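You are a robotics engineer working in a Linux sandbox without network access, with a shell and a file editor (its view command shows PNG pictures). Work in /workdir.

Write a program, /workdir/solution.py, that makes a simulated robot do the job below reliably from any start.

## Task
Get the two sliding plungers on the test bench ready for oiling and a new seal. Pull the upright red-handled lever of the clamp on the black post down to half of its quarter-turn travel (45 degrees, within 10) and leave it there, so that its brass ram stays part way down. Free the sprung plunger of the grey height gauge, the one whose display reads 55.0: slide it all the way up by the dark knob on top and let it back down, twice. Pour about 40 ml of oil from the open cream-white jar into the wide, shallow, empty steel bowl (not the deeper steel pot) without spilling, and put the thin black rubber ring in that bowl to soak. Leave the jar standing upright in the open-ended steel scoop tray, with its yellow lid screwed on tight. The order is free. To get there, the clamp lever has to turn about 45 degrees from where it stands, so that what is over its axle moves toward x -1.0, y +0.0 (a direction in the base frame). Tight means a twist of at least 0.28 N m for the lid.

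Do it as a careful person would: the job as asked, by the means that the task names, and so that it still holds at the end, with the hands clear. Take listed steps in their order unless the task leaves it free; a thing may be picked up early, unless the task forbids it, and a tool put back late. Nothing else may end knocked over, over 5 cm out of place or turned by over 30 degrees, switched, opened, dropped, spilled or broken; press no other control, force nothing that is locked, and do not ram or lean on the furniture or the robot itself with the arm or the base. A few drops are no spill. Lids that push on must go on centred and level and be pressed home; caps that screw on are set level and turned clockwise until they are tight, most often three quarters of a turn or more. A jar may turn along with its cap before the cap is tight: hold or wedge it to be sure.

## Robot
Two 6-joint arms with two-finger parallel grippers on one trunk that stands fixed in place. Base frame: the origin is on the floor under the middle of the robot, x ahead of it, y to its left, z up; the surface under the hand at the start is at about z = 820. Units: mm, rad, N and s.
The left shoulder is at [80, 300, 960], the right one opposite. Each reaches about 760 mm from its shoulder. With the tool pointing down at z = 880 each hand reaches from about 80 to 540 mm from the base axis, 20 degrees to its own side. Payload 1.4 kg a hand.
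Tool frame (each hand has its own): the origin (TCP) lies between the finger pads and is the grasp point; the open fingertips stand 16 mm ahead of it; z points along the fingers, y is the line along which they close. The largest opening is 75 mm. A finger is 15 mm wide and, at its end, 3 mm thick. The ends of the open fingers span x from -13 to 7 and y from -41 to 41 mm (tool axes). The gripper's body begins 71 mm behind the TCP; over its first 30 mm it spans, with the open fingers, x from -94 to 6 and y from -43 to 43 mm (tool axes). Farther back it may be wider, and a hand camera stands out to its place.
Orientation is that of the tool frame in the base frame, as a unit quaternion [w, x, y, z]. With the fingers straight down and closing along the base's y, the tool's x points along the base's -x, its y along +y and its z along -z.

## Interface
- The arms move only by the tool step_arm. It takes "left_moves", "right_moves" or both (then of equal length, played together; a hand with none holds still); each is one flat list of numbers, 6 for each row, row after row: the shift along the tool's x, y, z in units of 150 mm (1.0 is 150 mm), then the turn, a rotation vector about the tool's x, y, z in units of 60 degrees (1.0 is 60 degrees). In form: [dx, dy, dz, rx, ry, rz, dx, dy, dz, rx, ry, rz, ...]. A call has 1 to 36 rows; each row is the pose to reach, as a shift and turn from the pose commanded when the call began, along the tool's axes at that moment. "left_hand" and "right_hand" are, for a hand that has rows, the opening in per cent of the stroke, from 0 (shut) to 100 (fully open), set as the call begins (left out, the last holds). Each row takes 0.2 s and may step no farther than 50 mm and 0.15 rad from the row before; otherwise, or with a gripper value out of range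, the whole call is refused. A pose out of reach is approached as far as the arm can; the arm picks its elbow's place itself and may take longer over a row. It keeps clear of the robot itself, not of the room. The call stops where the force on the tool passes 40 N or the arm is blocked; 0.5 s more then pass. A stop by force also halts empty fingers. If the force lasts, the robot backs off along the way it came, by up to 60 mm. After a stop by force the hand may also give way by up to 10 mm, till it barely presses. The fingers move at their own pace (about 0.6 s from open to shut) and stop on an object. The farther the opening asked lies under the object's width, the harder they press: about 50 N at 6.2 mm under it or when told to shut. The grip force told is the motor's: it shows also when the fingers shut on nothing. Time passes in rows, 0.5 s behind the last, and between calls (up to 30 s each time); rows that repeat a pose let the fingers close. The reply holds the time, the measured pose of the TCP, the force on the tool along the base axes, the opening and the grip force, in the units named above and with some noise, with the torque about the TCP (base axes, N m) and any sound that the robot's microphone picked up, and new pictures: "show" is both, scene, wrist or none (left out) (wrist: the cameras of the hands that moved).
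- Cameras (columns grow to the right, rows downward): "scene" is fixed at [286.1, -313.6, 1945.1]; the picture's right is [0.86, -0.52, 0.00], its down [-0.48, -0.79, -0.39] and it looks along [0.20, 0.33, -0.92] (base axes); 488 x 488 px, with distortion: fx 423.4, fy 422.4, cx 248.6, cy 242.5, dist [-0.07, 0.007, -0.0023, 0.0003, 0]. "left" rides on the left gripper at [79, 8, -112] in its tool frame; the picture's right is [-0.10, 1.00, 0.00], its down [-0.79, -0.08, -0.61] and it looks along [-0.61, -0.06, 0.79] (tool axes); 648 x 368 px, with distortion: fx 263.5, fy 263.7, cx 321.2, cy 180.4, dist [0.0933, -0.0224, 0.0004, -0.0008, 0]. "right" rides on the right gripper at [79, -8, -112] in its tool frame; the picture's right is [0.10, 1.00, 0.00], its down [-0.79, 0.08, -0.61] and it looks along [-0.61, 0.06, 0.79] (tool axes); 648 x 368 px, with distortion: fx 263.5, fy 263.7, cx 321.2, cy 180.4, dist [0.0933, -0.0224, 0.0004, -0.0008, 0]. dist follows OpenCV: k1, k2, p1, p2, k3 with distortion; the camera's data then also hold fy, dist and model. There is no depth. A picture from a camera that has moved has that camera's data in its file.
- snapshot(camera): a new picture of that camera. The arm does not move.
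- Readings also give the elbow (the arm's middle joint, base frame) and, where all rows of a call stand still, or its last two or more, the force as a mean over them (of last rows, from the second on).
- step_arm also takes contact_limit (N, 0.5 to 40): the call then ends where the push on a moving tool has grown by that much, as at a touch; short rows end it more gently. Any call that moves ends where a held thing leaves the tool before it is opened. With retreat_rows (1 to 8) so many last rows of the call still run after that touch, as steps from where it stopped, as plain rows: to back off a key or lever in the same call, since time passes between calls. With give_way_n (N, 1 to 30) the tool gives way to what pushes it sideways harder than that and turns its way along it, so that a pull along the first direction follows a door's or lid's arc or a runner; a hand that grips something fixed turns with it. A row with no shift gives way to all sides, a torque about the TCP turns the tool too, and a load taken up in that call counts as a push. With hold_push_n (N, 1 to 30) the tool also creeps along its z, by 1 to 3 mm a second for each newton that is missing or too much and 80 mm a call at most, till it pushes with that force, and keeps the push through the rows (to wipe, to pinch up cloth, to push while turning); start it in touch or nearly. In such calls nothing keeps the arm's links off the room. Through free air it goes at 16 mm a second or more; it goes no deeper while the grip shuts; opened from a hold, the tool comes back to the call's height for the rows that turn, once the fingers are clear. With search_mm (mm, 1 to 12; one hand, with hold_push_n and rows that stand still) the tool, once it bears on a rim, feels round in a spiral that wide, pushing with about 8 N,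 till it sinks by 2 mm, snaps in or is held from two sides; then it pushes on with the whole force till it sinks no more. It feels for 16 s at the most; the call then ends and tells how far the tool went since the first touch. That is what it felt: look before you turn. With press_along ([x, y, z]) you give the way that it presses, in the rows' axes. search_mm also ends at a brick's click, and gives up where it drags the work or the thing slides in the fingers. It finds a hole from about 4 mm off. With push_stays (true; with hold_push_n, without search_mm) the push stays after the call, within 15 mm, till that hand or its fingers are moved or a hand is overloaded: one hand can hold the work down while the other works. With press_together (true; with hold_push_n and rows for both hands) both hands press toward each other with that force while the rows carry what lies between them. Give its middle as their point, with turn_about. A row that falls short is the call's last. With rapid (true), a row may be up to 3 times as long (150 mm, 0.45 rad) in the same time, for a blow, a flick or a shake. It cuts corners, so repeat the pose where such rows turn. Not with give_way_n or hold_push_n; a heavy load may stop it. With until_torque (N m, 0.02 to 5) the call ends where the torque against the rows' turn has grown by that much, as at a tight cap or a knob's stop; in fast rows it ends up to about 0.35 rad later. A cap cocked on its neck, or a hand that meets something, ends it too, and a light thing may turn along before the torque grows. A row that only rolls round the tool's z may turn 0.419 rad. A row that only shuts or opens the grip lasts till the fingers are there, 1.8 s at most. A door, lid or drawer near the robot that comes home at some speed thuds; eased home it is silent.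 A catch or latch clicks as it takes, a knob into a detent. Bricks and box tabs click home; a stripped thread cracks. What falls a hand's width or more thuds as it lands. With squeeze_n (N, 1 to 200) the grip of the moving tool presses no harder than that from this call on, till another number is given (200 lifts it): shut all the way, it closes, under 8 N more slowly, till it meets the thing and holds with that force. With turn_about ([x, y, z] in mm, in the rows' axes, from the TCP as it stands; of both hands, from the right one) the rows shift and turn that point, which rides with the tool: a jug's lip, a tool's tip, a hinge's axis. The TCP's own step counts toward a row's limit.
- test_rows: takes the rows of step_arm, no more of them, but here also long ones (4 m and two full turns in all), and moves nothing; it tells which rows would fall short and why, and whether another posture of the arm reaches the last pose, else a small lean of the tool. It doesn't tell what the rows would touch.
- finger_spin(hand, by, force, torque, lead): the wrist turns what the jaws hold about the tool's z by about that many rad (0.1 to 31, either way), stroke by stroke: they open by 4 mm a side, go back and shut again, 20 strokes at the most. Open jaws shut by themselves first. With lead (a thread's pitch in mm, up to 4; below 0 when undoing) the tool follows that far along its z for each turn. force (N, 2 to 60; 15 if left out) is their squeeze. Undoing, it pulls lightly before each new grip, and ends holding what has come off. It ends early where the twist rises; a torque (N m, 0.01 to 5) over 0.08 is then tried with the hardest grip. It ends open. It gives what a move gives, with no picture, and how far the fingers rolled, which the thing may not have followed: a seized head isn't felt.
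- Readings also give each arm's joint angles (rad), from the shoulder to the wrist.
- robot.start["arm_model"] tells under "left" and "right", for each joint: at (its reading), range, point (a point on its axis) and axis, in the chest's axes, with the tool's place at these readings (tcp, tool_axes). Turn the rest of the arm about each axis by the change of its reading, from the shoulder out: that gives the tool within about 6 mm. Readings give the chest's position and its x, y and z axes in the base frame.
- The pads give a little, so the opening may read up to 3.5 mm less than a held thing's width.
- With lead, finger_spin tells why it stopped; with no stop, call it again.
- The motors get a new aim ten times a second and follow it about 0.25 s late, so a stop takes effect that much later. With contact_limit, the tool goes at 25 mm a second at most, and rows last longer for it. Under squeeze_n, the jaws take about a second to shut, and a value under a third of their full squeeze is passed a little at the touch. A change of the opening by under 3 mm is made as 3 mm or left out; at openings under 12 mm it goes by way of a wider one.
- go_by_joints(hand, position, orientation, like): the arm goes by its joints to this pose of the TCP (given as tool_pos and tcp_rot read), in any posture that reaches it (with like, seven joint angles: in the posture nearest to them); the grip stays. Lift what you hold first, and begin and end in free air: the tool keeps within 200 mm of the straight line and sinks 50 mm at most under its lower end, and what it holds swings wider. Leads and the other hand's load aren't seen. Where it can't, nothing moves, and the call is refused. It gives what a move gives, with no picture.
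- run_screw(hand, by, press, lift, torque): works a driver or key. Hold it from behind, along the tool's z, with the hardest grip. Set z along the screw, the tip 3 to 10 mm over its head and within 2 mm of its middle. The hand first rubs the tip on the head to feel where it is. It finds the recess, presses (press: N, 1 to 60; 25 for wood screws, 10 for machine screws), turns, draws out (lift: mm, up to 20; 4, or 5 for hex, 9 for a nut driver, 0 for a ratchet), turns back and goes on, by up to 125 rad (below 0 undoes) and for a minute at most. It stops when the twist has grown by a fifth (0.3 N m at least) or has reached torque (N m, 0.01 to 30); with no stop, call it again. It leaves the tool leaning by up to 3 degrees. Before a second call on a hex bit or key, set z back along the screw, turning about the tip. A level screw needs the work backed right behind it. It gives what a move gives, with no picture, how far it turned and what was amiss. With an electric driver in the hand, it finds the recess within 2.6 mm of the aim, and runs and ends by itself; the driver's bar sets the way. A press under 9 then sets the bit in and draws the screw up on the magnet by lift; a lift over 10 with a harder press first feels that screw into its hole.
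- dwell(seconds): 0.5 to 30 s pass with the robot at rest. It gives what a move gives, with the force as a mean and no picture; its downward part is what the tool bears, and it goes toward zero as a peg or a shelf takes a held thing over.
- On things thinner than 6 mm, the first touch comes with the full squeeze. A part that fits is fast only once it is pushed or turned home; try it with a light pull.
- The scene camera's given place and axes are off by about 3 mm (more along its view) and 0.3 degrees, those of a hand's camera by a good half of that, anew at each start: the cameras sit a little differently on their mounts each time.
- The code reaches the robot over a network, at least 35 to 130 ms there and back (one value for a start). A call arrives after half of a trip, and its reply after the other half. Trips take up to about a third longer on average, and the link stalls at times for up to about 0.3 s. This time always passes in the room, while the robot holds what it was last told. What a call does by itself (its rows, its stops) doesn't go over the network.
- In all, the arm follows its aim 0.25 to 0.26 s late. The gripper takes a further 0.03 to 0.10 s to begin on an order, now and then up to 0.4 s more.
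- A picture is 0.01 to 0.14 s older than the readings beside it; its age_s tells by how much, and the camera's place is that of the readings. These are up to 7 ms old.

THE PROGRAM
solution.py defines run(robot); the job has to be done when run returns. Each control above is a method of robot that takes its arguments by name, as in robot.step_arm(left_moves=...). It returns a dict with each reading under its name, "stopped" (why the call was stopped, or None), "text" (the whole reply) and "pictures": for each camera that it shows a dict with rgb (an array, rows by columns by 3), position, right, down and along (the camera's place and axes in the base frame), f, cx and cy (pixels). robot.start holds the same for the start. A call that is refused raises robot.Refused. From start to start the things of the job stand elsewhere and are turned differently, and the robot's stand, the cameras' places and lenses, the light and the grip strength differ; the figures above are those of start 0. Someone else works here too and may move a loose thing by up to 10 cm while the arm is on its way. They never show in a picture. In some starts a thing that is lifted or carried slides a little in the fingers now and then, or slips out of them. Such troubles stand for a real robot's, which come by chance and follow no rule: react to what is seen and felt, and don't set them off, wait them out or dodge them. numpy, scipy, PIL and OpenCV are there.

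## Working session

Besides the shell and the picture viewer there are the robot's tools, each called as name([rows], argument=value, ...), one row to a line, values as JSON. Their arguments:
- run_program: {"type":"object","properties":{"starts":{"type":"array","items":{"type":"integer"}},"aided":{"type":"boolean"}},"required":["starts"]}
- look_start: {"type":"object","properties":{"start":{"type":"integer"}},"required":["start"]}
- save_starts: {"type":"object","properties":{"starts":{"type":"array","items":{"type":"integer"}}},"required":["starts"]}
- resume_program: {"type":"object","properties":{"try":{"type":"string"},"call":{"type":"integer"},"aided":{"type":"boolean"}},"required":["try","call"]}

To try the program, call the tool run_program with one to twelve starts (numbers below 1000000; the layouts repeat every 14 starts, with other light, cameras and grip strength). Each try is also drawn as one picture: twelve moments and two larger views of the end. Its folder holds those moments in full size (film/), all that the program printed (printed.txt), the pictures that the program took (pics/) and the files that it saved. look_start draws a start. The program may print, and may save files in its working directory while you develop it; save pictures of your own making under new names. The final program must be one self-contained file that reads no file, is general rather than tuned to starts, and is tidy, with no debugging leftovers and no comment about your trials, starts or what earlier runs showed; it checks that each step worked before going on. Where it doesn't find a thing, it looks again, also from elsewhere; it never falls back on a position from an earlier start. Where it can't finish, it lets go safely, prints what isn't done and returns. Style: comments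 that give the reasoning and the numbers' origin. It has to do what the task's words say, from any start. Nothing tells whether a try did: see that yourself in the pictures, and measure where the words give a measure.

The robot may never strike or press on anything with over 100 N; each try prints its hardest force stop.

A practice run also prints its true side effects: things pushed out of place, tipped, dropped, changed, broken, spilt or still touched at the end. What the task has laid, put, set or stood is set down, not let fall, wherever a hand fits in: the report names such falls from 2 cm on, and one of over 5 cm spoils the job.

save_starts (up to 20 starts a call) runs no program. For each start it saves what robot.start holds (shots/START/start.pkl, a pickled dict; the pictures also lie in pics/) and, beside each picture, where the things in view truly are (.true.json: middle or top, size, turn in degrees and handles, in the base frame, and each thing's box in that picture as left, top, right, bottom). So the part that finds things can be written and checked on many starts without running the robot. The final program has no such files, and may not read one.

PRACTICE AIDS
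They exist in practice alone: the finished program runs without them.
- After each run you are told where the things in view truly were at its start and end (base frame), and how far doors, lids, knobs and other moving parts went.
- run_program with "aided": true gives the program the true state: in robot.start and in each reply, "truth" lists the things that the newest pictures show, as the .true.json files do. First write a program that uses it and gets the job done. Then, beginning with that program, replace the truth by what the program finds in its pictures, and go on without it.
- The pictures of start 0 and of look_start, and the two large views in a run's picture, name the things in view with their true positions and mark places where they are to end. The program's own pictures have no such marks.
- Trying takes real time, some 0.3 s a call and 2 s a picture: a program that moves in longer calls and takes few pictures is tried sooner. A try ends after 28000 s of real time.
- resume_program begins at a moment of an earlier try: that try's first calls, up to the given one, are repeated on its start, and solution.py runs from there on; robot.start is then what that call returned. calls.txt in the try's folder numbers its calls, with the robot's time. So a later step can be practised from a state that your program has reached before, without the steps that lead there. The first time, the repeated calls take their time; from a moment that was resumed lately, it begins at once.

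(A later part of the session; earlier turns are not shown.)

```bash
cd /workdir/dev; cat core.py
```

```text
import contextlib
import copy
import itertools

import cv2
import numpy as np
from scipy.spatial.transform import Rotation

BENCH = 820.0                       # height of the bench top, from the task
UP = np.array([0.0, 0.0, 1.0])


class Trouble(Exception):
    """A step could not be done or could not be confirmed."""


class OutOfReach(Trouble):
    """A move was not begun, as the arm could not have made it."""


# ------------------------------------------------------------------ geometry

def vec(*v):
    return np.array(v, float)


def unit(v):
    return v / np.linalg.norm(v, axis=-1, keepdims=True)


def norm(v):
    return float(np.linalg.norm(v))


def turn(rotvec):
    return Rotation.from_rotvec(rotvec).as_matrix()


def rotvec(R):
    return Rotation.from_matrix(R).as_rotvec()


def yaw(deg):
    return turn(UP * np.radians(deg))


def level(deg):
    """The level unit vector with this heading."""
    return yaw(deg)[:, 0]


def heading(v):
    return float(np.degrees(np.arctan2(v[1], v[0])))


def at_height(p, h):
    """The point h mm over the bench, above or below p."""
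    return vec(p[0], p[1], BENCH + h)


def aim(head, pitch, roll=0.0):
    """Tool axes for fingers with this heading and pitch (90 is straight down)."""
    return yaw(head) @ turn([0, np.radians(pitch - 90), 0]) @ np.diag([-1.0, 1, -1]) @ yaw(roll)


def as_axes(columns):
    u, _, v = np.linalg.svd(np.array(columns, float).T)
    return u @ v


def circle(centre, radius, axis=UP, n=72):
    a = unit(np.cross([0.0, 1.0, 0.0], axis))
    t = np.linspace(0, 2 * np.pi, n, endpoint=False)[:, None]
    return centre + radius * (np.cos(t) * a + np.sin(t) * np.cross(axis, a))


def align(a, b):
    """The smallest turn that takes the direction a to b."""
    axis = np.cross(a, b)
    return turn(axis / (norm(axis) + 1e-9) * np.arctan2(norm(axis), a @ b))


# ---------------------------------------------------------------------- arms

WIDE = 75.0                         # the fingers' largest opening
JOINTS = [0, 1, 3, 4, 5, 6]         # the third of the seven listed joints is fixed
# How far each joint trails its command because of friction (rad).
TRAIL = vec(3.5, 12, 7.5, 4.5, 6, 4.5) / 1000
STIFFNESS = vec(80, 80, 80, 20, 20, 15)        # of the joints' controllers (N m per rad)
# How far each joint yields to its load behind the motor's encoder (rad per N m).
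FLEX = np.radians([0, 0.045, 0.22, 0.1, 1.1, 0])
LINK_KG = vec(1.47, 0.98, 0.47, 0.4, 0.7)      # rough masses, used only with FLEX
# An arm's unknown errors and their likely sizes: six joint zeros, the place of its
# foot, and the shift and turn of the camera on its mount.
ARM_SIGMA = np.r_[np.radians([1.5, 1, 1, 4, 4, 4]), 12, 12, 5, 1.5, 1.5, 1.5, np.radians([0.2] * 3)]


class Arm:
    """One arm: its kinematics as read and as they truly are, and its latest state."""

    def __init__(self, robot, side):
        self.robot, self.side = robot, side
        self.out = 1 if side == "left" else -1      # sign of y on this arm's side
        model, chest = robot.start["arm_model"][side], vec(*robot.start["chest position"])
        self.zero = np.array(model["at"])[JOINTS]
        self.limits = np.array(model["range"])[JOINTS]
        self.points = np.array(model["point"])[JOINTS] + chest
        self.axes = unit(np.array(model["axis"])[JOINTS])
        self.tcp, self.tool = np.array(model["tcp"]) + chest, as_axes(model["tool_axes"])
        self.errors = np.zeros(len(ARM_SIGMA))
        self.other, self.load = None, None          # the other arm, and what this one holds
        self.read(robot.start)
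        self.rest()
        # Where the camera sits in the tool frame, by the readings.
        picture = robot.start["pictures"][side]
        p, R = self.chain(self.q)[:2]
        self.eye = R.T @ (picture["position"] - p)
        self.eye_axes = R.T @ as_axes([picture[k] for k in ("right", "down", "along")])

    def chain(self, q):
        """The tool's pose and every joint's point and axis at the angles q."""
        R, t = np.eye(3), np.zeros(3)
        points, axes = np.empty((6, 3)), np.empty((6, 3))
        for i, step in enumerate(turn(self.axes * (q - self.zero)[:, None])):
            points[i], axes[i] = R @ self.points[i] + t, R @ self.axes[i]
            t, R = t + R @ (self.points[i] - step @ self.points[i]), R @ step
        return R @ self.tcp + t, R @ self.tool, points, axes

    def sag(self, q):
        """How far the joints yield to the arm's weight."""
        p, R, P, axes = self.chain(q)
        centres = np.vstack([(P[1:4] + P[2:5]) / 2, P[5], p + R @ [-44, 0, -90]])
        levers = (centres[None] - P[:, None]) / 1000
        beyond = np.arange(1, 6)[None] >= np.arange(6)[:, None]
        moments = np.cross((levers * (beyond * LINK_KG)[..., None]).sum(1), -9.81 * UP)
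        return FLEX * (axes * moments).sum(1)

    def true_pose(self, q):
        p, R = self.chain(q + self.errors[:6] + self.sag(q))[:2]
        return p + self.errors[6:9], R

    def angles(self, p, R, q):
        """Angles near q at which the ideal arm has this pose, and the miss in mm."""
        for _ in range(40):
            now, axes_now, P, axes = self.chain(q)
            miss = np.r_[(p - now) / 200, rotvec(R @ axes_now.T)]
            if np.abs(miss).max() < 5e-5:
                break
            J = np.vstack([np.cross(axes, now - P).T / 200, axes.T])
            step = np.linalg.solve(J.T @ J + 1e-3 * np.eye(6), J.T @ miss)
            q = np.clip(q + step * min(1, 0.4 / np.abs(step).max()),
                        self.limits[:, 0] - 0.1, self.limits[:, 1] + 0.1)
        return q, 200 * norm(miss)

    def solve(self, p, R, near=None):
        """The readings at which the tool truly has this pose, or None if out of reach."""
        near = self.zero if near is None else near
        q, miss = self.angles(p - self.errors[6:9], R, near + self.errors[:6])
        reading = q - self.errors[:6] - self.sag(q)
        if miss > 0.5 or self.room(reading) < 0.02:
            return None
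        # The joints meet their stops by the true pose, whatever they read.
        q, miss = self.angles(p, R, q)
        return reading if miss < 0.5 and self.room(q) > 0 else None

    def room(self, q):
        """Distance to the nearest joint limit; a straight elbow counts as one, 0.3 rad early."""
        low = self.limits[:, 0] + [0, 0, 0.3, 0, 0, 0]
        return float(np.minimum(q - low, self.limits[:, 1] - q).min())

    def read(self, reply):
        w, x, y, z = reply[self.side + "_tcp_rot"]
        self.q = self.angles(vec(*reply[self.side + "_tool_pos"]),
                             Rotation.from_quat([x, y, z, w]).as_matrix(),
                             np.array(reply[self.side + "_joint angles"])[JOINTS])[0]
        self.force = vec(*reply.get(self.side + "_mean force", reply[self.side + "_force"]))
        self.torque = vec(*reply[self.side + "_torque"])
        self.opening = reply[self.side + "_opening"]

    @property
    def p(self):
        return self.true_pose(self.q)[0]

    @property
    def R(self):
        return self.true_pose(self.q)[1]

    def facing(self, p):
        """The heading from this arm's foot to p: the one that keeps the wrist straight."""
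        return heading(p - self.points[0])

    def play(self, qs, opening=None, touching=False, push=None, **options):
        """Send the joints through the angles qs, one row each. In free air the command is
        corrected by what the joints fell short; when `touching` something it is not, so
        that the push stays known. `push` is a force to exert (N)."""
        pushes = np.linspace(self.push, np.zeros(3) if push is None else push, len(qs) + 1)[1:]
        if opening is not None:
            options[self.side + "_hand"] = float(np.clip(100 * opening / WIDE, 0, 100))
        for first in range(0, len(qs), 36):
            p0, R0 = self.chain(self.sent)[:2]
            rows, goal, lean = [], self.goal, self.lean
            for q, push in zip(qs[first:first + 36], pushes[first:]):
                # Lead each joint by its friction, in the direction in which it moves.
                moved = np.abs(q - goal) > 0.0012
                lean, goal = np.where(moved, np.sign(q - goal), lean), np.where(moved, q, goal)
                p, _, points, axes = self.chain(q)
                spring = np.cross(axes, (p - points) / 1000) @ push / STIFFNESS
                sent = q + TRAIL * lean + self.short + spring
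                p, R = self.chain(sent)[:2]
                rows += [*(R0.T @ (p - p0) / 150), *(rotvec(R0.T @ R) / (np.pi / 3))]
            try:
                reply = self.robot.step_arm(**{self.side + "_moves": [float(v) for v in rows]}, **options)
            except self.robot.Refused as why:
                raise Trouble(f"a move of the {self.side} hand was refused: {why}") from None
            self.sent, self.goal, self.lean, self.push = sent, goal, lean, push
            self.read(reply)
            self.other.read(reply)
            if reply["stopped"]:
                self.rest()         # a stop takes the command back to the tool
                raise Trouble(reply["stopped"].split(";")[0])
            if self.load and self.opening < max(self.load.width - 5, self.load.width / 2):
                raise Trouble(f"the {self.side} hand has lost its grip on the {self.load.thing.name}")
        if touching:
            return
        if np.abs(self.q - self.goal).max() > 0.08:     # twice what friction and a load explain
            self.rest()
            raise Trouble(f"the {self.side} arm has not got to where it was sent")
        self.goal, self.short = self.q, self.sent - self.q - TRAIL * self.lean

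    def rest(self):
        """Take it that the command lies where the arm is."""
        self.sent, self.goal = self.q, self.q
        self.lean = np.zeros(6)     # -1 to 1: which way each joint last dragged its friction
        self.short = np.zeros(6)    # what each joint falls short apart from that
        self.push = np.zeros(3)

    def nearest(self, p, R, near=None, most=40):
        """The angles for a pose. Where it is too far, the hand leans back by up to `most`
        degrees, about the foot of what it holds: that brings the wrist nearer the shoulder."""
        pivot = self.load.foot if self.load else np.zeros(3)
        for deg in range(0, most + 1, 2):
            leaning = turn(-np.radians(deg) * level(self.facing(p) + 90)) @ R
            q = self.solve(p + (R - leaning) @ pivot, leaning, near)
            if q is not None:
                return q
        raise OutOfReach(f"the {self.side} hand cannot reach {np.round(p)}")

    def sweep(self, keys, step=35.0):
        """Rows that lead through these angles by at most `step` mm and 6 degrees each."""
        qs = []
        for start, end in zip([self.goal] + keys, keys):
            poses = [self.chain(q)[:2] for q in np.linspace(start, end, 5)]
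            worst = max(max(norm(b[0] - a[0]) / step, norm(rotvec(a[1].T @ b[1])) / 0.105)
                        for a, b in zip(poses, poses[1:]))
            qs += list(np.linspace(start, end, max(1, int(np.ceil(4 * worst - 0.1))) + 1)[1:])
        return qs

    def follow(self, poses, step=25.0, most=0, hold=0, **options):
        """Move the tool through these poses, and stay at the last for `hold` rows."""
        keys = [self.goal]
        for p, R in poses:
            keys.append(self.nearest(p, R, keys[-1], most))
        self.play(self.sweep(keys[1:], step) + keys[-1:] * hold, **options)

    def between(self, p, R, step):
        """Poses on the straight way to this one. They take their axes from the joints' own
        way there, so that the wrist never tries to roll through its stop."""
        end = self.nearest(p, R)
        p0, p = self.true_pose(self.goal)[0], self.true_pose(end)[0]
        n = int(np.ceil(max(norm(p - p0) / step, np.abs(end - self.goal)[3:].max() / 0.3, 1)))
        return [(p0 + f * (p - p0), self.true_pose(self.goal + f * (end - self.goal))[1])
                for f in np.linspace(0, 1, n + 1)[1:]]

    def line(self, p, R=None, step=25.0, **options):
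        """Move the tool straight to a pose; without R it keeps its axes."""
        R = self.true_pose(self.goal)[1] if R is None else R
        self.follow(self.between(p, R, step), step, most=40, **options)

    def grip(self, opening, squeeze=200):
        """Open or shut the fingers where the hand is, and wait for them."""
        self.play([self.goal] * 6, opening, touching=True, squeeze_n=squeeze)

    def look(self):
        """A new picture from this hand's camera."""
        return View(self.robot.snapshot(camera=self.side)["pictures"][self.side], self)


# ------------------------------------------------------------------- cameras

SCENE_SIGMA = np.r_[3, 3, 5, np.radians([0.3] * 3)]     # the task's figures


def finger_corners(opening, side):
    """Corners of one finger in the tool frame: a thin tip that widens to a broad root."""
    y = opening / 2
    return np.array([[x, side * (y + dy), z] for x, dy, z in [
        (7, 0, 16), (7, 3, 16), (-9, 0, 16), (-9, 3, 16),
        (7, 0, -60), (7, 24, -60), (-70, 0, -60), (-70, 24, -60)]])


class View:
    """A picture with its camera. A hand's picture also knows the posture it was taken in."""

    def __init__(self, picture, arm=None, errors=None):
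        self.rgb, self.arm = picture["rgb"], arm
        self.K = np.array([[picture["f"], 0, picture["cx"]],
                           [0, picture.get("fy", picture["f"]), picture["cy"]], [0, 0, 1.0]])
        self.dist = np.array(picture.get("dist", np.zeros(5)), float)
        self.given = (np.array(picture["position"], float),
                      as_axes([picture[k] for k in ("right", "down", "along")]))
        self.clear = np.full(self.rgb.shape[:2], 255, np.uint8)     # 0 where the own hand is
        if arm:
            R = self.given[1] @ arm.eye_axes.T
            self.q = arm.angles(self.given[0] - R @ arm.eye, R, arm.q)[0]
            self.bent = self.q + arm.sag(self.q)
            self.o, self.R = arm.eye, arm.eye_axes
            for side in (-1, 1):
                hull = cv2.convexHull(self.pixels(finger_corners(arm.opening, side)).astype(np.int32))
                cv2.fillConvexPoly(self.clear, hull, 0)
            self.clear[int(self.pixels(vec(7, 0, -70))[0, 1]):] = 0       # the gripper's body
            self.clear = cv2.erode(self.clear, np.ones((11, 11), np.uint8))
        self.place(arm.errors if arm else np.zeros(6) if errors is None else errors)

    def without(self, points):
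        """This view with the outline of these points blanked, for what hides behind them."""
        other = copy.copy(self)
        other.clear = self.clear.copy()
        hull = cv2.convexHull(np.clip(self.pixels(points), -2000, 2000).astype(np.int32))
        cv2.fillConvexPoly(other.clear, hull, 0)
        return other

    def pose(self, errors):
        """The camera's true place and axes, given its arm's or its own errors."""
        if not self.arm:
            return self.given[0] + errors[:3], turn(errors[3:]) @ self.given[1]
        p, R = self.arm.chain(self.bent + errors[:6])[:2]
        return (p + errors[6:9] + R @ (self.arm.eye + errors[9:12]),
                R @ turn(errors[12:]) @ self.arm.eye_axes)

    def place(self, errors):
        self.o, self.R = self.pose(errors)

    def pixels(self, points):
        """Where points lie in the picture; those behind or far beside it land far outside."""
        c = (np.atleast_2d(points) - self.o) @ self.R
        x = c[..., :2] / np.maximum(c[..., 2:], 1e-3)
        r2 = np.minimum((x ** 2).sum(-1, keepdims=True), 3.0)
        k1, k2, p1, p2, k3 = self.dist
        x = np.clip(x, -20, 20)
        u, v = x[..., :1], x[..., 1:]
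        x = x * (1 + r2 * (k1 + r2 * (k2 + r2 * k3))) + np.concatenate(
            [2 * p1 * u * v + p2 * (r2 + 2 * u * u), p1 * (r2 + 2 * v * v) + 2 * p2 * u * v], -1)
        return x * self.K.diagonal()[:2] + self.K[:2, 2]

    def rays(self, pixels):
        """Unit directions in the base frame through these pixels."""
        flat = cv2.undistortPointsIter(np.array(pixels, float).reshape(-1, 1, 2), self.K, self.dist,
                                       None, None, (cv2.TERM_CRITERIA_COUNT, 20, 0)).reshape(-1, 2)
        return unit(np.c_[flat, np.ones(len(flat))] @ self.R.T)

    def on_plane(self, pixels, z):
        rays = self.rays(pixels)
        return self.o + rays * (z - self.o[2]) / rays[:, 2:]

    def sample(self, pixels, image=None):
        """The picture's values at an array of pixels, and which of them are in sight."""
        uv = np.asarray(pixels, np.float32)
        values = cv2.remap(self.rgb if image is None else image, uv, None, cv2.INTER_LINEAR,
                           borderMode=cv2.BORDER_REPLICATE)
        return values, cv2.remap(self.clear, uv, None, cv2.INTER_LINEAR) == 255


def plan_grid(x0, x1, y0, y1, z, step=1.0):
    """Points of a level grid; x runs down its rows and y along them."""
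    x, y = np.meshgrid(np.arange(x0, x1, step), np.arange(y0, y1, step), indexing="ij")
    return np.dstack([x, y, np.full(x.shape, float(z))])


# --------------------------------------------------------------- calibration

def bench_marks(view):
    """Speckles of the bench top in one picture: their places, descriptors and pixels."""
    grid = plan_grid(180, 640, -450, 450, BENCH)
    rgb, seen = view.sample(view.pixels(grid))
    if view.arm:    # far parts are too blurred, and dark ones are not bench
        seen &= (np.linalg.norm(grid - view.o, axis=2) < 480) & (rgb.max(2) > 60)
    weight, grey = seen.astype(np.float32), np.log(rgb.mean(2, dtype=np.float32) + 10)

    def blur(sigma):
        return cv2.GaussianBlur(grey * weight, (0, 0), sigma) / (cv2.GaussianBlur(weight, (0, 0), sigma) + 1e-4)

    grain = np.clip(128 + 1200 * (blur(0.8) - blur(5)) * weight, 0, 255).astype(np.uint8)
    inside = cv2.erode(seen.astype(np.uint8), np.ones((9, 9), np.uint8))
    keys, descriptors = cv2.SIFT_create(1500, contrastThreshold=0.02).detectAndCompute(grain, inside)
    if len(keys) < 20:
        return None
    places = grid[0, 0] + np.array([[k.pt[1], k.pt[0], 0] for k in keys])
    return places, descriptors, view.rays(view.pixels(places)) @ view.R


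def shared_marks(a, b):
    """Camera-frame rays to the marks that two pictures share, or None."""
    apart = np.abs(a[0][:, None, :2] - b[0][None, :, :2]).max(2)
    unlike = (a[1] ** 2).sum(1)[:, None] + (b[1] ** 2).sum(1) - 2 * a[1] @ b[1].T
    unlike[apart > 90] = 1e9        # more than six degrees of error can shift a mark
    best, second = np.partition(unlike, 1, axis=1)[:, :2].T
    i = np.flatnonzero((best < 0.75 ** 2 * second) & (second < 1e9))
    j = unlike[i].argmin(1)
    if len(i) < 15:
        return None
    H, agree = cv2.findHomography(a[0][i, :2], b[0][j, :2], cv2.RANSAC, 1.2)
    if H is None or len(set(j[agree.ravel() > 0])) < 15:
        return None
    keep = np.flatnonzero(agree)
    keep = keep[np.linspace(0, len(keep) - 1, min(40, len(keep))).astype(int)]
    return a[2][i[keep]], b[2][j[keep]]


def calibrate(views, arms):
    """Find the errors of both arms and of the scene camera that make all pictures agree on
    where the bench's speckles lie. Returns the scene camera's errors and, for each arm,
    how many of its pictures agree with others."""
    marks = [bench_marks(v) for v in views]
    pairs = [(i, j, shared_marks(marks[i], marks[j])) for i in range(len(views)) for j in range(i)
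             if marks[i] and marks[j] and (views[i].arm or views[j].arm)]
    pairs = [pair for pair in pairs if pair[2]]
    if not pairs:
        return np.zeros(6), [0, 0]
    owner = [np.concatenate([[pair[k]] * len(pair[2][0]) for pair in pairs]) for k in (0, 1)]
    rays = [np.vstack([pair[2][k] for pair in pairs]) for k in (0, 1)]
    sigma, n = np.r_[ARM_SIGMA, ARM_SIGMA, SCENE_SIGMA], len(ARM_SIGMA)
    share = {arms[0]: slice(0, n), arms[1]: slice(n, 2 * n), None: slice(2 * n, None)}
    # Each picture may also be a little off by itself: the joints have some play.
    play = np.r_[[0.6] * 3, np.radians([0.15] * 3)]

    def poses(x):
        return [v.pose((x * sigma)[share[v.arm]]) for v in views]

    def gaps(cameras, own):
        o = np.array([c[0] for c in cameras]) + own[:, :3] * play[:3]
        R = turn(own[:, 3:] * play[3:]) @ np.array([c[1] for c in cameras])
        hits = []
        for k, ray in zip(owner, rays):
            d = np.einsum("nij,nj->ni", R[k], ray)
            hits.append(o[k, :2] + d[:, :2] * ((BENCH - o[k, 2]) / d[:, 2])[:, None])
        # In proportion to the cameras' height, or sinking them all would shrink the gaps.
        return (hits[0] - hits[1]) * (nominal / (o[owner[0], 2] + o[owner[1], 2] - 2 * BENCH))[:, None]

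    heights = np.array([v.given[0][2] - BENCH for v in views])
    nominal = heights[owner[0]] + heights[owner[1]]
    x, own = np.zeros(len(sigma)), np.zeros((len(views), 6))
    for k in range(14):
        cameras = poses(x)
        gap = gaps(cameras, own)
        columns = [gaps(poses(x + d), own) - gap for d in 1e-3 * np.eye(len(x))]
        columns += [gaps(cameras, own + d.reshape(own.shape)) - gap for d in 1e-3 * np.eye(own.size)]
        J = np.array(columns).reshape(len(columns), -1).T / 1e-3
        miss = np.linalg.norm(gap, axis=1)
        weight = np.repeat(1 / (1 + (miss / max(1.0, 40 * 0.6 ** k)) ** 2), 2)
        step = np.linalg.solve(J.T @ (J * weight[:, None]) + np.eye(J.shape[1]),
                               J.T @ (weight * gap.ravel()) + np.r_[x, own.ravel()])
        x, own = x - step[:len(x)], own - step[len(x):].reshape(own.shape)
    errors = x * sigma
    for arm in arms:
        arm.errors = errors[share[arm]]
    for view in views:
        view.place(errors[share[view.arm]])
    good = np.bincount(np.concatenate([k[miss < 1.0] for k in owner]), minlength=len(views)) >= 40
    return errors[share[None]], [sum(g for g, v in zip(good, views) if v.arm is arm) for arm in arms]
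```

```bash
cd /workdir/dev; cat edges.py models.py find.py
```

```text
# -------------------------------------------------------------- finding edges

def tint(rgb, name):
    """One number for each pixel, little affected by exposure and colour cast."""
    r, g, b = np.moveaxis(rgb.astype(np.float32), -1, 0)
    if name == "yellow":
        return (np.minimum(r, 1.3 * g) - b) / (r + b + 30) * 2
    if name == "red":
        return (r - np.maximum(g, b)) / (r + 30) * 2
    grey = np.log((r + g + b) / 3 + 15)
    return 0.3 * grey if name == "black" else grey      # for edges far starker than stains


def arc(view, centre, axis, radius, height, part="all", n=60):
    """Points, tangents and outward directions of a circle on a round thing: all of it,
    or the part that is near to or far from the camera."""
    middle = centre + height * axis
    points = circle(middle, radius, axis, n)
    outward = (points - middle) / radius
    facing = ((view.o - points) * outward).sum(1)
    keep = {"all": np.ones(n, bool), "near": facing > 0, "far": facing < 0}[part]
    return points[keep], np.cross(axis, outward[keep]), outward[keep]


def flanks(view, centre, axis, radius, low, high, n=12):
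    """The same for the two straight sides of a cylinder's outline."""
    toward = view.o - centre - ((view.o - centre) @ axis) * axis
    cos = min(1.0, radius / norm(toward))
    sides = [cos * unit(toward) + s * np.sqrt(1 - cos ** 2) * unit(np.cross(axis, toward)) for s in (-1, 1)]
    n = n if cos < 0.8 else 0       # from right above, no sides show
    outward = np.repeat(sides, n, axis=0)
    along = np.tile(np.linspace(low, high, n), 2)[:, None] * axis
    return centre + radius * outward + along, np.tile(axis, (2 * n, 1)), outward


def segment(a, b, outward, n=16):
    """The same for a straight edge, short of its corners."""
    points = a + np.linspace(0.06, 0.94, n)[:, None] * (b - a)
    return points, np.tile(unit(b - a), (n, 1)), np.tile(outward, (n, 1))


def find_edges(view, curve, name, kind, reach):
    """Look across a curve for an edge: a "fall" or "rise" outward, a "step" either way,
    or a "bright" or "dark" line. For the points in sight, returns them, their pixels'
    normals, how far off the edge lies and how clear it is (0 to 1). Distances are in
    pixels, or in units of 0.7 mm where the camera is so near that a pixel is finer."""
    points, tangents, outward = curve
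    if len(points) == 0:
        return points, np.zeros((0, 2)), np.zeros(0), np.zeros(0)
    uv = view.pixels(points)
    along = unit(view.pixels(points + 0.2 * tangents) - uv + 1e-9)
    normal = along[:, ::-1] * [1, -1]
    normal *= np.where(((view.pixels(points + 0.2 * outward) - uv) * normal).sum(1) < 0, -1, 1)[:, None]
    zoom = max(1.0, 0.7 * view.K[0, 0] / norm(points.mean(0) - view.o))
    steps = np.arange(-2 * reach - 5, 2 * reach + 6) / 2
    strip = uv[:, None] + zoom * steps[:, None] * normal[:, None]
    samples = [view.sample(strip + zoom * d * along[:, None]) for d in (-1, 0, 1)]
    v = np.mean([tint(rgb, name) for rgb, _ in samples], axis=0)
    seen = samples[1][1][:, len(steps) // 2 - 5:len(steps) // 2 + 6].all(1)
    rise = v[:, 6:-2] - v[:, 2:-6]
    ridge = v[:, 4:-4] - (v[:, :-8] + v[:, 8:]) / 2
    answer = {"rise": rise, "fall": -rise, "step": np.abs(rise), "bright": ridge, "dark": -ridge}[kind]
    answer, steps = answer * samples[1][1][:, 4:-4], steps[4:-4]
    soft = np.maximum(answer, 0) / (np.abs(answer) + 0.1)
    best = (soft * np.exp(-0.25 * (steps / reach) ** 2))[:, 1:-1].argmax(1) + 1
    rows = np.arange(len(best))
    for _ in range(3):      # from the weighted choice, climb to the edge's own peak
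        best = np.clip(best + np.array([answer[rows, best + d] for d in (-1, 0, 1)]).argmax(0) - 1,
                       1, len(steps) - 2)
    a, b, c = (answer[rows, best + d] for d in (-1, 0, 1))
    shift = steps[best] + 0.5 * np.clip((c - a) / np.maximum(2 * (2 * b - a - c), 1e-6), -1, 1)
    clear = np.clip((b - 0.02) / 0.1, 0, 1)
    return points[seen], normal[seen] / zoom, shift[seen], clear[seen]


def fit(views, edges, centre, axes, freedom, reaches=(9, 6, 4, 2, 2)):
    """Move a thing's model until its edges lie on those in the pictures. `freedom` is how
    far it may be off: along the base's three axes (mm) and about them (degrees). Returns
    its place, its axes, and the share of its edges in sight that were found."""
    scale = np.r_[freedom[:3], np.radians(freedom[3:])]
    x, start, start_axes = np.zeros(6), centre, axes
    for reach in reaches:
        J, shift, clear = [], [], []
        for view in views:
            for curve, name, kind in edges(view, centre, axes):
                points, normal, d, c = find_edges(view, curve, name, kind, reach)
                if len(points):
                    uv = view.pixels(points)
                    G = np.stack([((view.pixels(points + 0.1 * e) - uv) * normal).sum(1) / 0.1
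                                  for e in np.eye(3)], 1)
                    J.append(np.hstack([G, np.cross(points - centre, G)]) * scale)
                    shift.append(d)
                    clear.append(c)
        if sum(map(len, J)) < 15:
            return start, start_axes, 0.0
        J, shift, clear = np.vstack(J), np.concatenate(shift), np.concatenate(clear)
        step = np.zeros(6)
        for width in (reach / 2, reach / 3, reach / 4, reach / 4):
            w = clear / (1 + ((shift - J @ step) / width) ** 2) ** 2
            step = np.linalg.solve(J.T @ (J * w[:, None]) + np.eye(6), J.T @ (w * shift) - x)
        x += step
        centre, axes = start + (x * scale)[:3], turn((x * scale)[3:]) @ start_axes
    return centre, axes, float((clear * (np.abs(shift - J @ step) < 1.0)).mean())

# --------------------------------------------------------- the things' shapes
# All sizes are in mm, measured in the hand cameras' pictures; heights count from the foot.

JAR_R, JAR_H = 34.0, 88.0
NECK_R, MOUTH_R, NECK_LOW = 25.9, 23.4, 68.2      # outside, inside, and where the inside widens
BORE_R, SHOULDER, JAR_FLOOR = 31.5, 54.0, 3.0     # the inside of the jar's straight part
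COLLAR_R, COLLAR_H = 28.6, 71.0                   # the yellow ring under the neck
LID_R, LID_H, LID_SEAT = 29.0, 14.5, 77.0         # the last is its lower edge when screwed on
BOWL_R, BOWL_H, BOWL_FLOOR = 60.0, 54.0, 4.0
RING_R, RING_H = 13.9, 3.5
KNOB_R, KNOB_H, KNOB_AT = 10.5, 18.0, 249.0       # the last is its middle's height at rest
GRIP_R, GRIP_L, LEVER_L, AXLE_AT = 9.5, 60.0, 105.0, 183.0      # LEVER_L: axle to mid-grip
# The tray's floor, from one corner of its open end round to the other, about the place
# where the jar is to stand; and the height of its walls at these corners.
TRAY = np.array([[-96, -74.4, 0], [57.5, -47.2, 0], [57.5, 47.2, 0], [-96, 74.4, 0]])
TRAY_WALLS, TRAY_FLOOR = vec(23, 67.5, 67.5, 23), 2.0


def body_edges(view, foot, axes):
    """The jar from its rounded foot up to its collar."""
    up = axes[:, 2]
    return [(flanks(view, foot, up, JAR_R, 10, 46), "grey", "step"),
            (arc(view, foot, up, JAR_R - 0.3, 4, "near"), "grey", "step"),
            (arc(view, foot, up, COLLAR_R, COLLAR_H, "near"), "yellow", "fall")]


def jar_edges(view, foot, axes):
    up = axes[:, 2]
    sight = view.o - foot - JAR_H * up
    edges = body_edges(view, foot, axes)
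    if norm(sight) > 1.1 * view.K[0, 0]:    # from afar the rim and the collar are mere lines
        return edges[:1] + [(arc(view, foot, up, (NECK_R + MOUTH_R) / 2, JAR_H), "grey", "bright"),
                            (arc(view, foot, up, COLLAR_R - 1, COLLAR_H + 0.7, "near"), "yellow", "bright")]
    edges += [(arc(view, foot, up, NECK_R, COLLAR_H + 1.9, "near"), "yellow", "rise"),
              (flanks(view, foot, up, NECK_R, 75, 87, 4), "grey", "step")]
    if unit(sight) @ up > 0.2:
        edges += [(arc(view, foot, up, NECK_R, JAR_H, "far"), "grey", "step"),
                  (arc(view, foot, up, MOUTH_R, JAR_H, "near"), "grey", "rise")]
    return edges


def lid_edges(view, foot, axes):
    up = axes[:, 2]
    return [(arc(view, foot, up, LID_R - 0.5, LID_H, "far"), "yellow", "fall"),
            (arc(view, foot, up, LID_R - 0.5, LID_H, "near"), "grey", "fall"),
            (arc(view, foot, up, LID_R, 0, "near"), "yellow", "fall")]


def closed_jar_edges(view, foot, axes):
    up, edges = axes[:, 2], body_edges(view, foot, axes)
    if (view.o - foot) @ up > LID_SEAT + LID_H + 20:
        return edges + lid_edges(view, foot + LID_SEAT * up, axes)[:2]
    return edges + [(flanks(view, foot, up, LID_R, LID_SEAT + 2, LID_SEAT + LID_H - 2, 4), "yellow", "fall")]


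def bowl_edges(view, foot, axes):
    up = axes[:, 2]
    return [(arc(view, foot, up, BOWL_R, BOWL_H), "grey", "step"),
            (arc(view, foot, up, 54, 0, "near"), "grey", "rise")]


def ring_edges(view, foot, axes):
    return [(arc(view, foot, axes[:, 2], RING_R, RING_H / 2, n=36), "black", "dark")]


def tray_edges(view, foot, axes):
    low = foot + TRAY @ axes.T + UP
    high = low + TRAY_WALLS[:, None] * UP
    walls = [(k, unit(np.cross(low[k + 1] - low[k], UP))) for k in range(3)]
    # Seen from outside, a wall hides the feet of the others.
    near = [cv2.convexHull(view.pixels(np.vstack([low[k:k + 2], high[k:k + 2]])).astype(np.float32))
            for k, outward in walls if (view.o - low[k]) @ outward > 0]
    edges = []
    for k, outward in walls:
        curve = segment(low[k], low[k + 1], outward)
        keep = [all(cv2.pointPolygonTest(hull, tuple(uv), True) < 2 for hull in near)
                for uv in view.pixels(curve[0])]
        edges += [(tuple(part[keep] for part in curve), "black", "step"),
                  (segment(high[k], high[k + 1], outward), "black", "step")]
    return edges


def rod_edges(view, middle, up, radius, length, name, kind):
    """The outline of a short rod: its sides, and the half of each end that stands out."""
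    ends = [arc(view, middle, up, radius, h, "far" if (view.o - middle - h * up) @ up * h > 0 else "near", 24)
            for h in (-length / 2, length / 2)]
    return [(flanks(view, middle, up, radius, 2 - length / 2, length / 2 - 2), name, kind)] + [
        ((points, tangents, np.tile(way * up, (len(points), 1))), name, kind)
        for (points, tangents, _), way in zip(ends, (-1, 1))]


def knob_edges(view, middle, axes):
    return rod_edges(view, middle, axes[:, 2], KNOB_R, KNOB_H, "grey", "rise")


def lever_edges(view, middle, axes):
    return rod_edges(view, middle, axes[:, 2], GRIP_R, GRIP_L, "red", "fall")

# ------------------------------------------------------------- finding things

BENCH_BOX = (180, 620, -480, 480)       # x and y ranges in which a hand can take anything
# How far a fit may move a thing that stands, or is held: mm along and degrees about x, y, z.
STANDING, HELD = vec(8, 8, 2, 0.01, 0.01, 4), vec(4, 4, 4, 4, 4, 0.01)
FOUND = 0.4         # share of edges: real things show over half of theirs, bare bench under a third


def plan_view(view, grid, name):
    """A tint of the picture as it would look from above on a level grid, and where it is seen."""
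    rgb, seen = view.sample(view.pixels(grid))
    if view.arm:    # a hand's camera is no use far off or at a grazing angle
        away = np.linalg.norm(grid - view.o, axis=2)
        seen &= (away < 480) & (view.o[2] - grid[..., 2] > 0.3 * away)
    return tint(rgb, name), seen


def peaks(scores, apart, n=3):
    """The indices of the n best places that lie some cells apart."""
    scores, found = scores.copy(), []
    for _ in range(n):
        i, j = np.unravel_index(scores.argmax(), scores.shape)
        found.append((i, j))
        scores[max(0, i - apart):i + apart, max(0, j - apart):j + apart] = -9
    return found


def box_round(p, reach):
    return p[0] - reach, p[0] + reach, p[1] - reach, p[1] + reach


class Thing:
    """A round thing on the bench: how it looks, and where it was last seen. It is first
    spotted by level `circles`: radius, height, the distance from there to either side of
    the edge, the tint, and the kind of edge. `hold` is how it is taken: at what height,
    how far ahead of the TCP on the pads, and how wide it is there."""

    def __init__(self, name, radius, height, edges, circles=None, hold=None):
        self.name, self.radius, self.height = name, radius, height
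        self.edges, self.circles, self.hold = edges, circles, hold
        self.foot, self.axes, self.sure = None, np.eye(3), False

    def posts(self):
        """Upright cylinders that it fills: x, y, radius and height."""
        return np.array([[*self.foot[:2], self.radius, self.height]])

    def outline(self, foot, axes, margin=0.0):
        """Points round its foot and its top."""
        up = axes[:, 2]
        return np.vstack([circle(foot + h * up, self.radius + margin, up, 12) for h in (-margin, self.height + margin)])

    def guesses(self, views, box, step=1.25):
        """The places in the box, with axes, round which the circles show best."""
        total, count = 0, 0
        rows, columns = (int((box[k + 1] - box[k]) / step) for k in (0, 2))
        for radius, height, width, name, kind in self.circles:
            pad = int((radius + width) / step) + 2
            grid = plan_grid(-pad, rows + pad, -pad, columns + pad, 0) * step + [box[0], box[2], BENCH + height]

            def at(image, offset):
                i, j = np.round(offset).astype(int) + pad
                return image[i:i + rows, j:j + columns]

            for view in views:
                image, seen = plan_view(view, grid, name)
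                for spoke in circle(np.zeros(3), 1 / step, n=24)[:, :2]:
                    inner, line, outer = (at(image, (radius + d) * spoke) for d in (-width, 0, width))
                    answer = (np.minimum(inner, outer) - line if kind == "dark" else
                              line - np.maximum(inner, outer) if kind == "bright" else
                              (inner - outer) / 3 if kind == "fall" else np.abs(inner - outer))
                    weight = at(seen, (radius - width) * spoke) & at(seen, (radius + width) * spoke)
                    total = total + weight * np.clip(answer, -0.05, 0.25)
                    count = count + weight.astype(np.float32)
        # Half a blank view is added, so that a glimpse of a few spokes can't score well.
        scores = total / (count + 12 * len(self.circles))
        return [(vec(box[0] + i * step, box[2] + j * step, BENCH), np.eye(3)) for i, j in peaks(scores, 16)]

    def match(self, views, foot, axes):
        """Fit it near a place in each of the pictures that show most of that place from
        nearest. The middle one of three results counts, as one view may be blocked."""
        outline = self.outline(foot, axes)
        views = sorted(views, key=lambda v: norm(v.o - foot) / (v.sample(v.pixels(outline)[None])[1].mean() + 1e-3))
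        fits = sorted((fit([view], self.edges, foot, axes, STANDING) for view in views[:3]), key=lambda f: f[2])
        return fits[len(fits) // 2]

    def search(self, views, box=BENCH_BOX):
        """Look for it all over the box. Tells whether it was found."""
        for guess in self.guesses(views, box):
            foot, axes, share = self.match(views, *guess)
            self.sure = share >= FOUND
            if self.sure:
                self.foot, self.axes = foot, axes
                break
        return self.sure


class Tray(Thing):
    def posts(self):
        corners = np.c_[(self.foot + TRAY @ self.axes.T)[:, :2], np.full(4, 4.0), TRAY_WALLS]
        return np.vstack([np.linspace(a, b, 12) for a, b in zip(corners, corners[1:])])

    def outline(self, foot, axes, margin=0.0):
        low = foot + TRAY @ axes.T
        return np.vstack([low, low + TRAY_WALLS[:, None] * UP])

    def guesses(self, views, box, step=3.0):
        """From every side its three walls are dark, and the floor between them is not."""
        pad = 60
        grid = plan_grid(box[0] - pad * step, box[1] + pad * step, box[2] - pad * step, box[3] + pad * step,
                         BENCH + 8, step)
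        images, seen = np.array([plan_view(view, grid, "grey") for view in views]).transpose(1, 0, 2, 3)
        mean = (images * seen).sum(0) / np.maximum(seen.sum(0), 1)
        dark = np.clip(np.percentile(mean[seen.any(0)], 60) - mean, 0, 1.0) * seen.any(0)
        scores = []
        for angle in range(0, 360, 5):
            corners = TRAY @ yaw(angle).T
            wall, floor, outside = np.zeros((3, 2 * pad + 1, 2 * pad + 1), np.float32)
            for image, size, thickness in ((wall, 1.0, 2), (floor, 0.45, 6), (outside, 1.6, 3)):
                pixels = np.round(16 * (corners[:, 1::-1] * size / step + pad)).astype(np.int32)
                cv2.polylines(image, [pixels], False, 1.0, thickness, shift=4)
            kernel = wall / wall.sum() - 0.6 * floor / floor.sum() - 0.4 * outside / outside.sum()
            scores.append(cv2.filter2D(dark.astype(np.float32), -1, kernel)[pad:-pad, pad:-pad])
        best, angle = np.max(scores, axis=0), 5 * np.argmax(scores, axis=0)
        return [(at_height(grid[i + pad, j + pad], 0), yaw(angle[i, j])) for i, j in peaks(best, 10)]


def things():
    ring = Thing("ring", RING_R + 2, RING_H, ring_edges, [(RING_R, RING_H / 2, 4.0, "grey", "dark")],
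                 hold=(0, 16, RING_H))
    lid = Thing("lid", LID_R, LID_H, lid_edges, [(LID_R, LID_H / 2, 9.0, "yellow", "fall")],
                hold=(8, 11, 2 * LID_R))
    jar = Thing("jar", JAR_R, JAR_H, jar_edges, [((NECK_R + MOUTH_R) / 2, JAR_H, 3.5, "grey", "bright"),
                                                 (COLLAR_R - 1, COLLAR_H + 1, 4.5, "yellow", "bright")],
                hold=(38, 0, 2 * JAR_R))
    closed = Thing("closed jar", JAR_R, LID_SEAT + LID_H, closed_jar_edges,
                   [(LID_R, LID_SEAT + LID_H / 2, 9.0, "yellow", "fall")], hold=(LID_SEAT + 8, 9, 2 * LID_R))
    bowl = Thing("bowl", BOWL_R, BOWL_H, bowl_edges, [(BOWL_R - 0.5, BOWL_H, 3.0, "grey", "step")])
    return ring, lid, jar, closed, bowl, Tray("tray", 90, TRAY_WALLS.max(), tray_edges)


def bench_front(views):
    """The x of the bench's front edge, where the dark floor ends."""
    grid = plan_grid(120, 360, -200, 200, BENCH, 2.0)
    images, seen = np.array([plan_view(view, grid, "grey") for view in views]).transpose(1, 0, 2, 3)
    both = seen[:, 4:] * seen[:, :-4]
    rise = (np.clip(images[:, 4:] - images[:, :-4], -0.5, 0.5) * both).sum((0, 2)) / (both.sum((0, 2)) + 50)
    return grid[rise.argmax() + 2, 0, 0]


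def redness(view, points):
    """How red (0 to 1) the picture is at a grid of points; nan where they are out of sight."""
    rgb, seen = view.sample(view.pixels(points))
    return np.where(seen, np.clip((tint(rgb, "red") - 0.3) / 0.6, 0, 1), np.nan)


def red_patch(views, low, high, width):
    """The place at the back of the bench that is red between these heights from every side,
    or None. Other red things lie at other heights, so their sight lines don't meet there."""
    grids = [plan_grid(540, 800, -450, 450, BENCH + h, 2.5) for h in np.linspace(low, high, 5)]
    reds = np.array([cv2.GaussianBlur(np.mean([redness(view, grid) for grid in grids], axis=0), (0, 0), width / 8)
                     for view in views])
    count = np.isfinite(reds).sum(0)
    scores = np.exp(np.nansum(np.log(reds + 0.01), axis=0) / np.maximum(count, 1)) * (count >= 3)
    best = peaks(scores, 1, 1)[0]
    return at_height(grids[0][best], 0) if scores[best] > 0.35 else None


def lever_way(angle):
    """The direction of the lever when pulled toward the robot by this angle."""
    return turn([0, -np.radians(angle), 0]) @ UP


def lever_angle(views, axle):
    """The angle at which the lever's red grip shows in these pictures, or None."""
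    angles = np.arange(-20.0, 110.0)
    radii = np.linspace(LEVER_L - GRIP_L / 2 + 5, LEVER_L + GRIP_L / 2 - 5, 11)
    points = axle + radii[:, None] * np.array([lever_way(a) for a in angles])[:, None]
    red = np.prod([np.nan_to_num(redness(view, points)).mean(1) for view in views], axis=0)
    weight = np.maximum(red - 0.6 * red.max(), 0) * (np.abs(angles - angles[red.argmax()]) < 15)
    return float(weight @ angles / weight.sum()) if red.max() > 0.5 ** len(views) else None


# -------------------------------------------------------------------- the oil

SLICES = np.arange(JAR_FLOOR, JAR_H, 0.25) + 0.125          # heights of thin slices of the jar
SLICE_R = np.interp(SLICES, [SHOULDER, NECK_LOW], [BORE_R, MOUTH_R])
HEAD = 3.5      # the thick oil all but stops running when it stands this many mm over the lip


def oil_volume(height):
    """The ml in the upright jar when the oil stands this high."""
    return float(np.interp(height, SLICES, np.cumsum(np.pi * SLICE_R ** 2) * 0.25 / 1000))


def oil_kept(tilt):
    """The ml that stay in the jar at this tilt: all up to the level of the lip, and HEAD more."""
    t = np.radians(tilt)
    c = np.clip((MOUTH_R - (JAR_H - SLICES) / np.tan(t) - HEAD / np.sin(t)) / SLICE_R, -1, 1)
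    return float((SLICE_R ** 2 * (np.arccos(c) - c * np.sqrt(1 - c * c))).sum() * 0.25 / 1000)


def oil_profile(view, foot):
    """For each slice of the standing jar, how much lighter the far wall looks just below
    it than just above it, through the mouth; nan where it is out of sight."""
    away = heading(foot - view.o)
    spokes = np.array([level(away + a) for a in range(-45, 46)])
    wall = foot + SLICES[:, None, None] * UP + SLICE_R[:, None, None] * spokes
    rgb, seen = view.sample(view.pixels(wall))
    for h in (JAR_H, NECK_LOW):
        part = (foot[2] + h - view.o[2]) / (wall[..., 2:] - view.o[2])
        seen &= np.linalg.norm((view.o + part * (wall - view.o) - foot)[..., :2], axis=2) < MOUTH_R - 1.2
    grey = cv2.blur(tint(rgb, "grey"), (5, 7))
    step = np.roll(grey, 5, 0) - np.roll(grey, -5, 0)
    seen = np.roll(seen, 8, 0) & np.roll(seen, -8, 0)
    count = seen.sum(1)
    return np.where(count >= 20, (np.clip(step, -0.4, 0.4) * seen).sum(1) / np.maximum(count, 1), np.nan)


def oil_height(profiles):
    """Where the oil's sheen begins in these profiles, or None if no clear step shows."""
    count = np.isfinite(profiles).sum(0)
    step = np.nansum(profiles, axis=0) / np.sqrt(np.maximum(count, 1))
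    return float(SLICES[step.argmax()]) if step.max() > 0.06 else None
```

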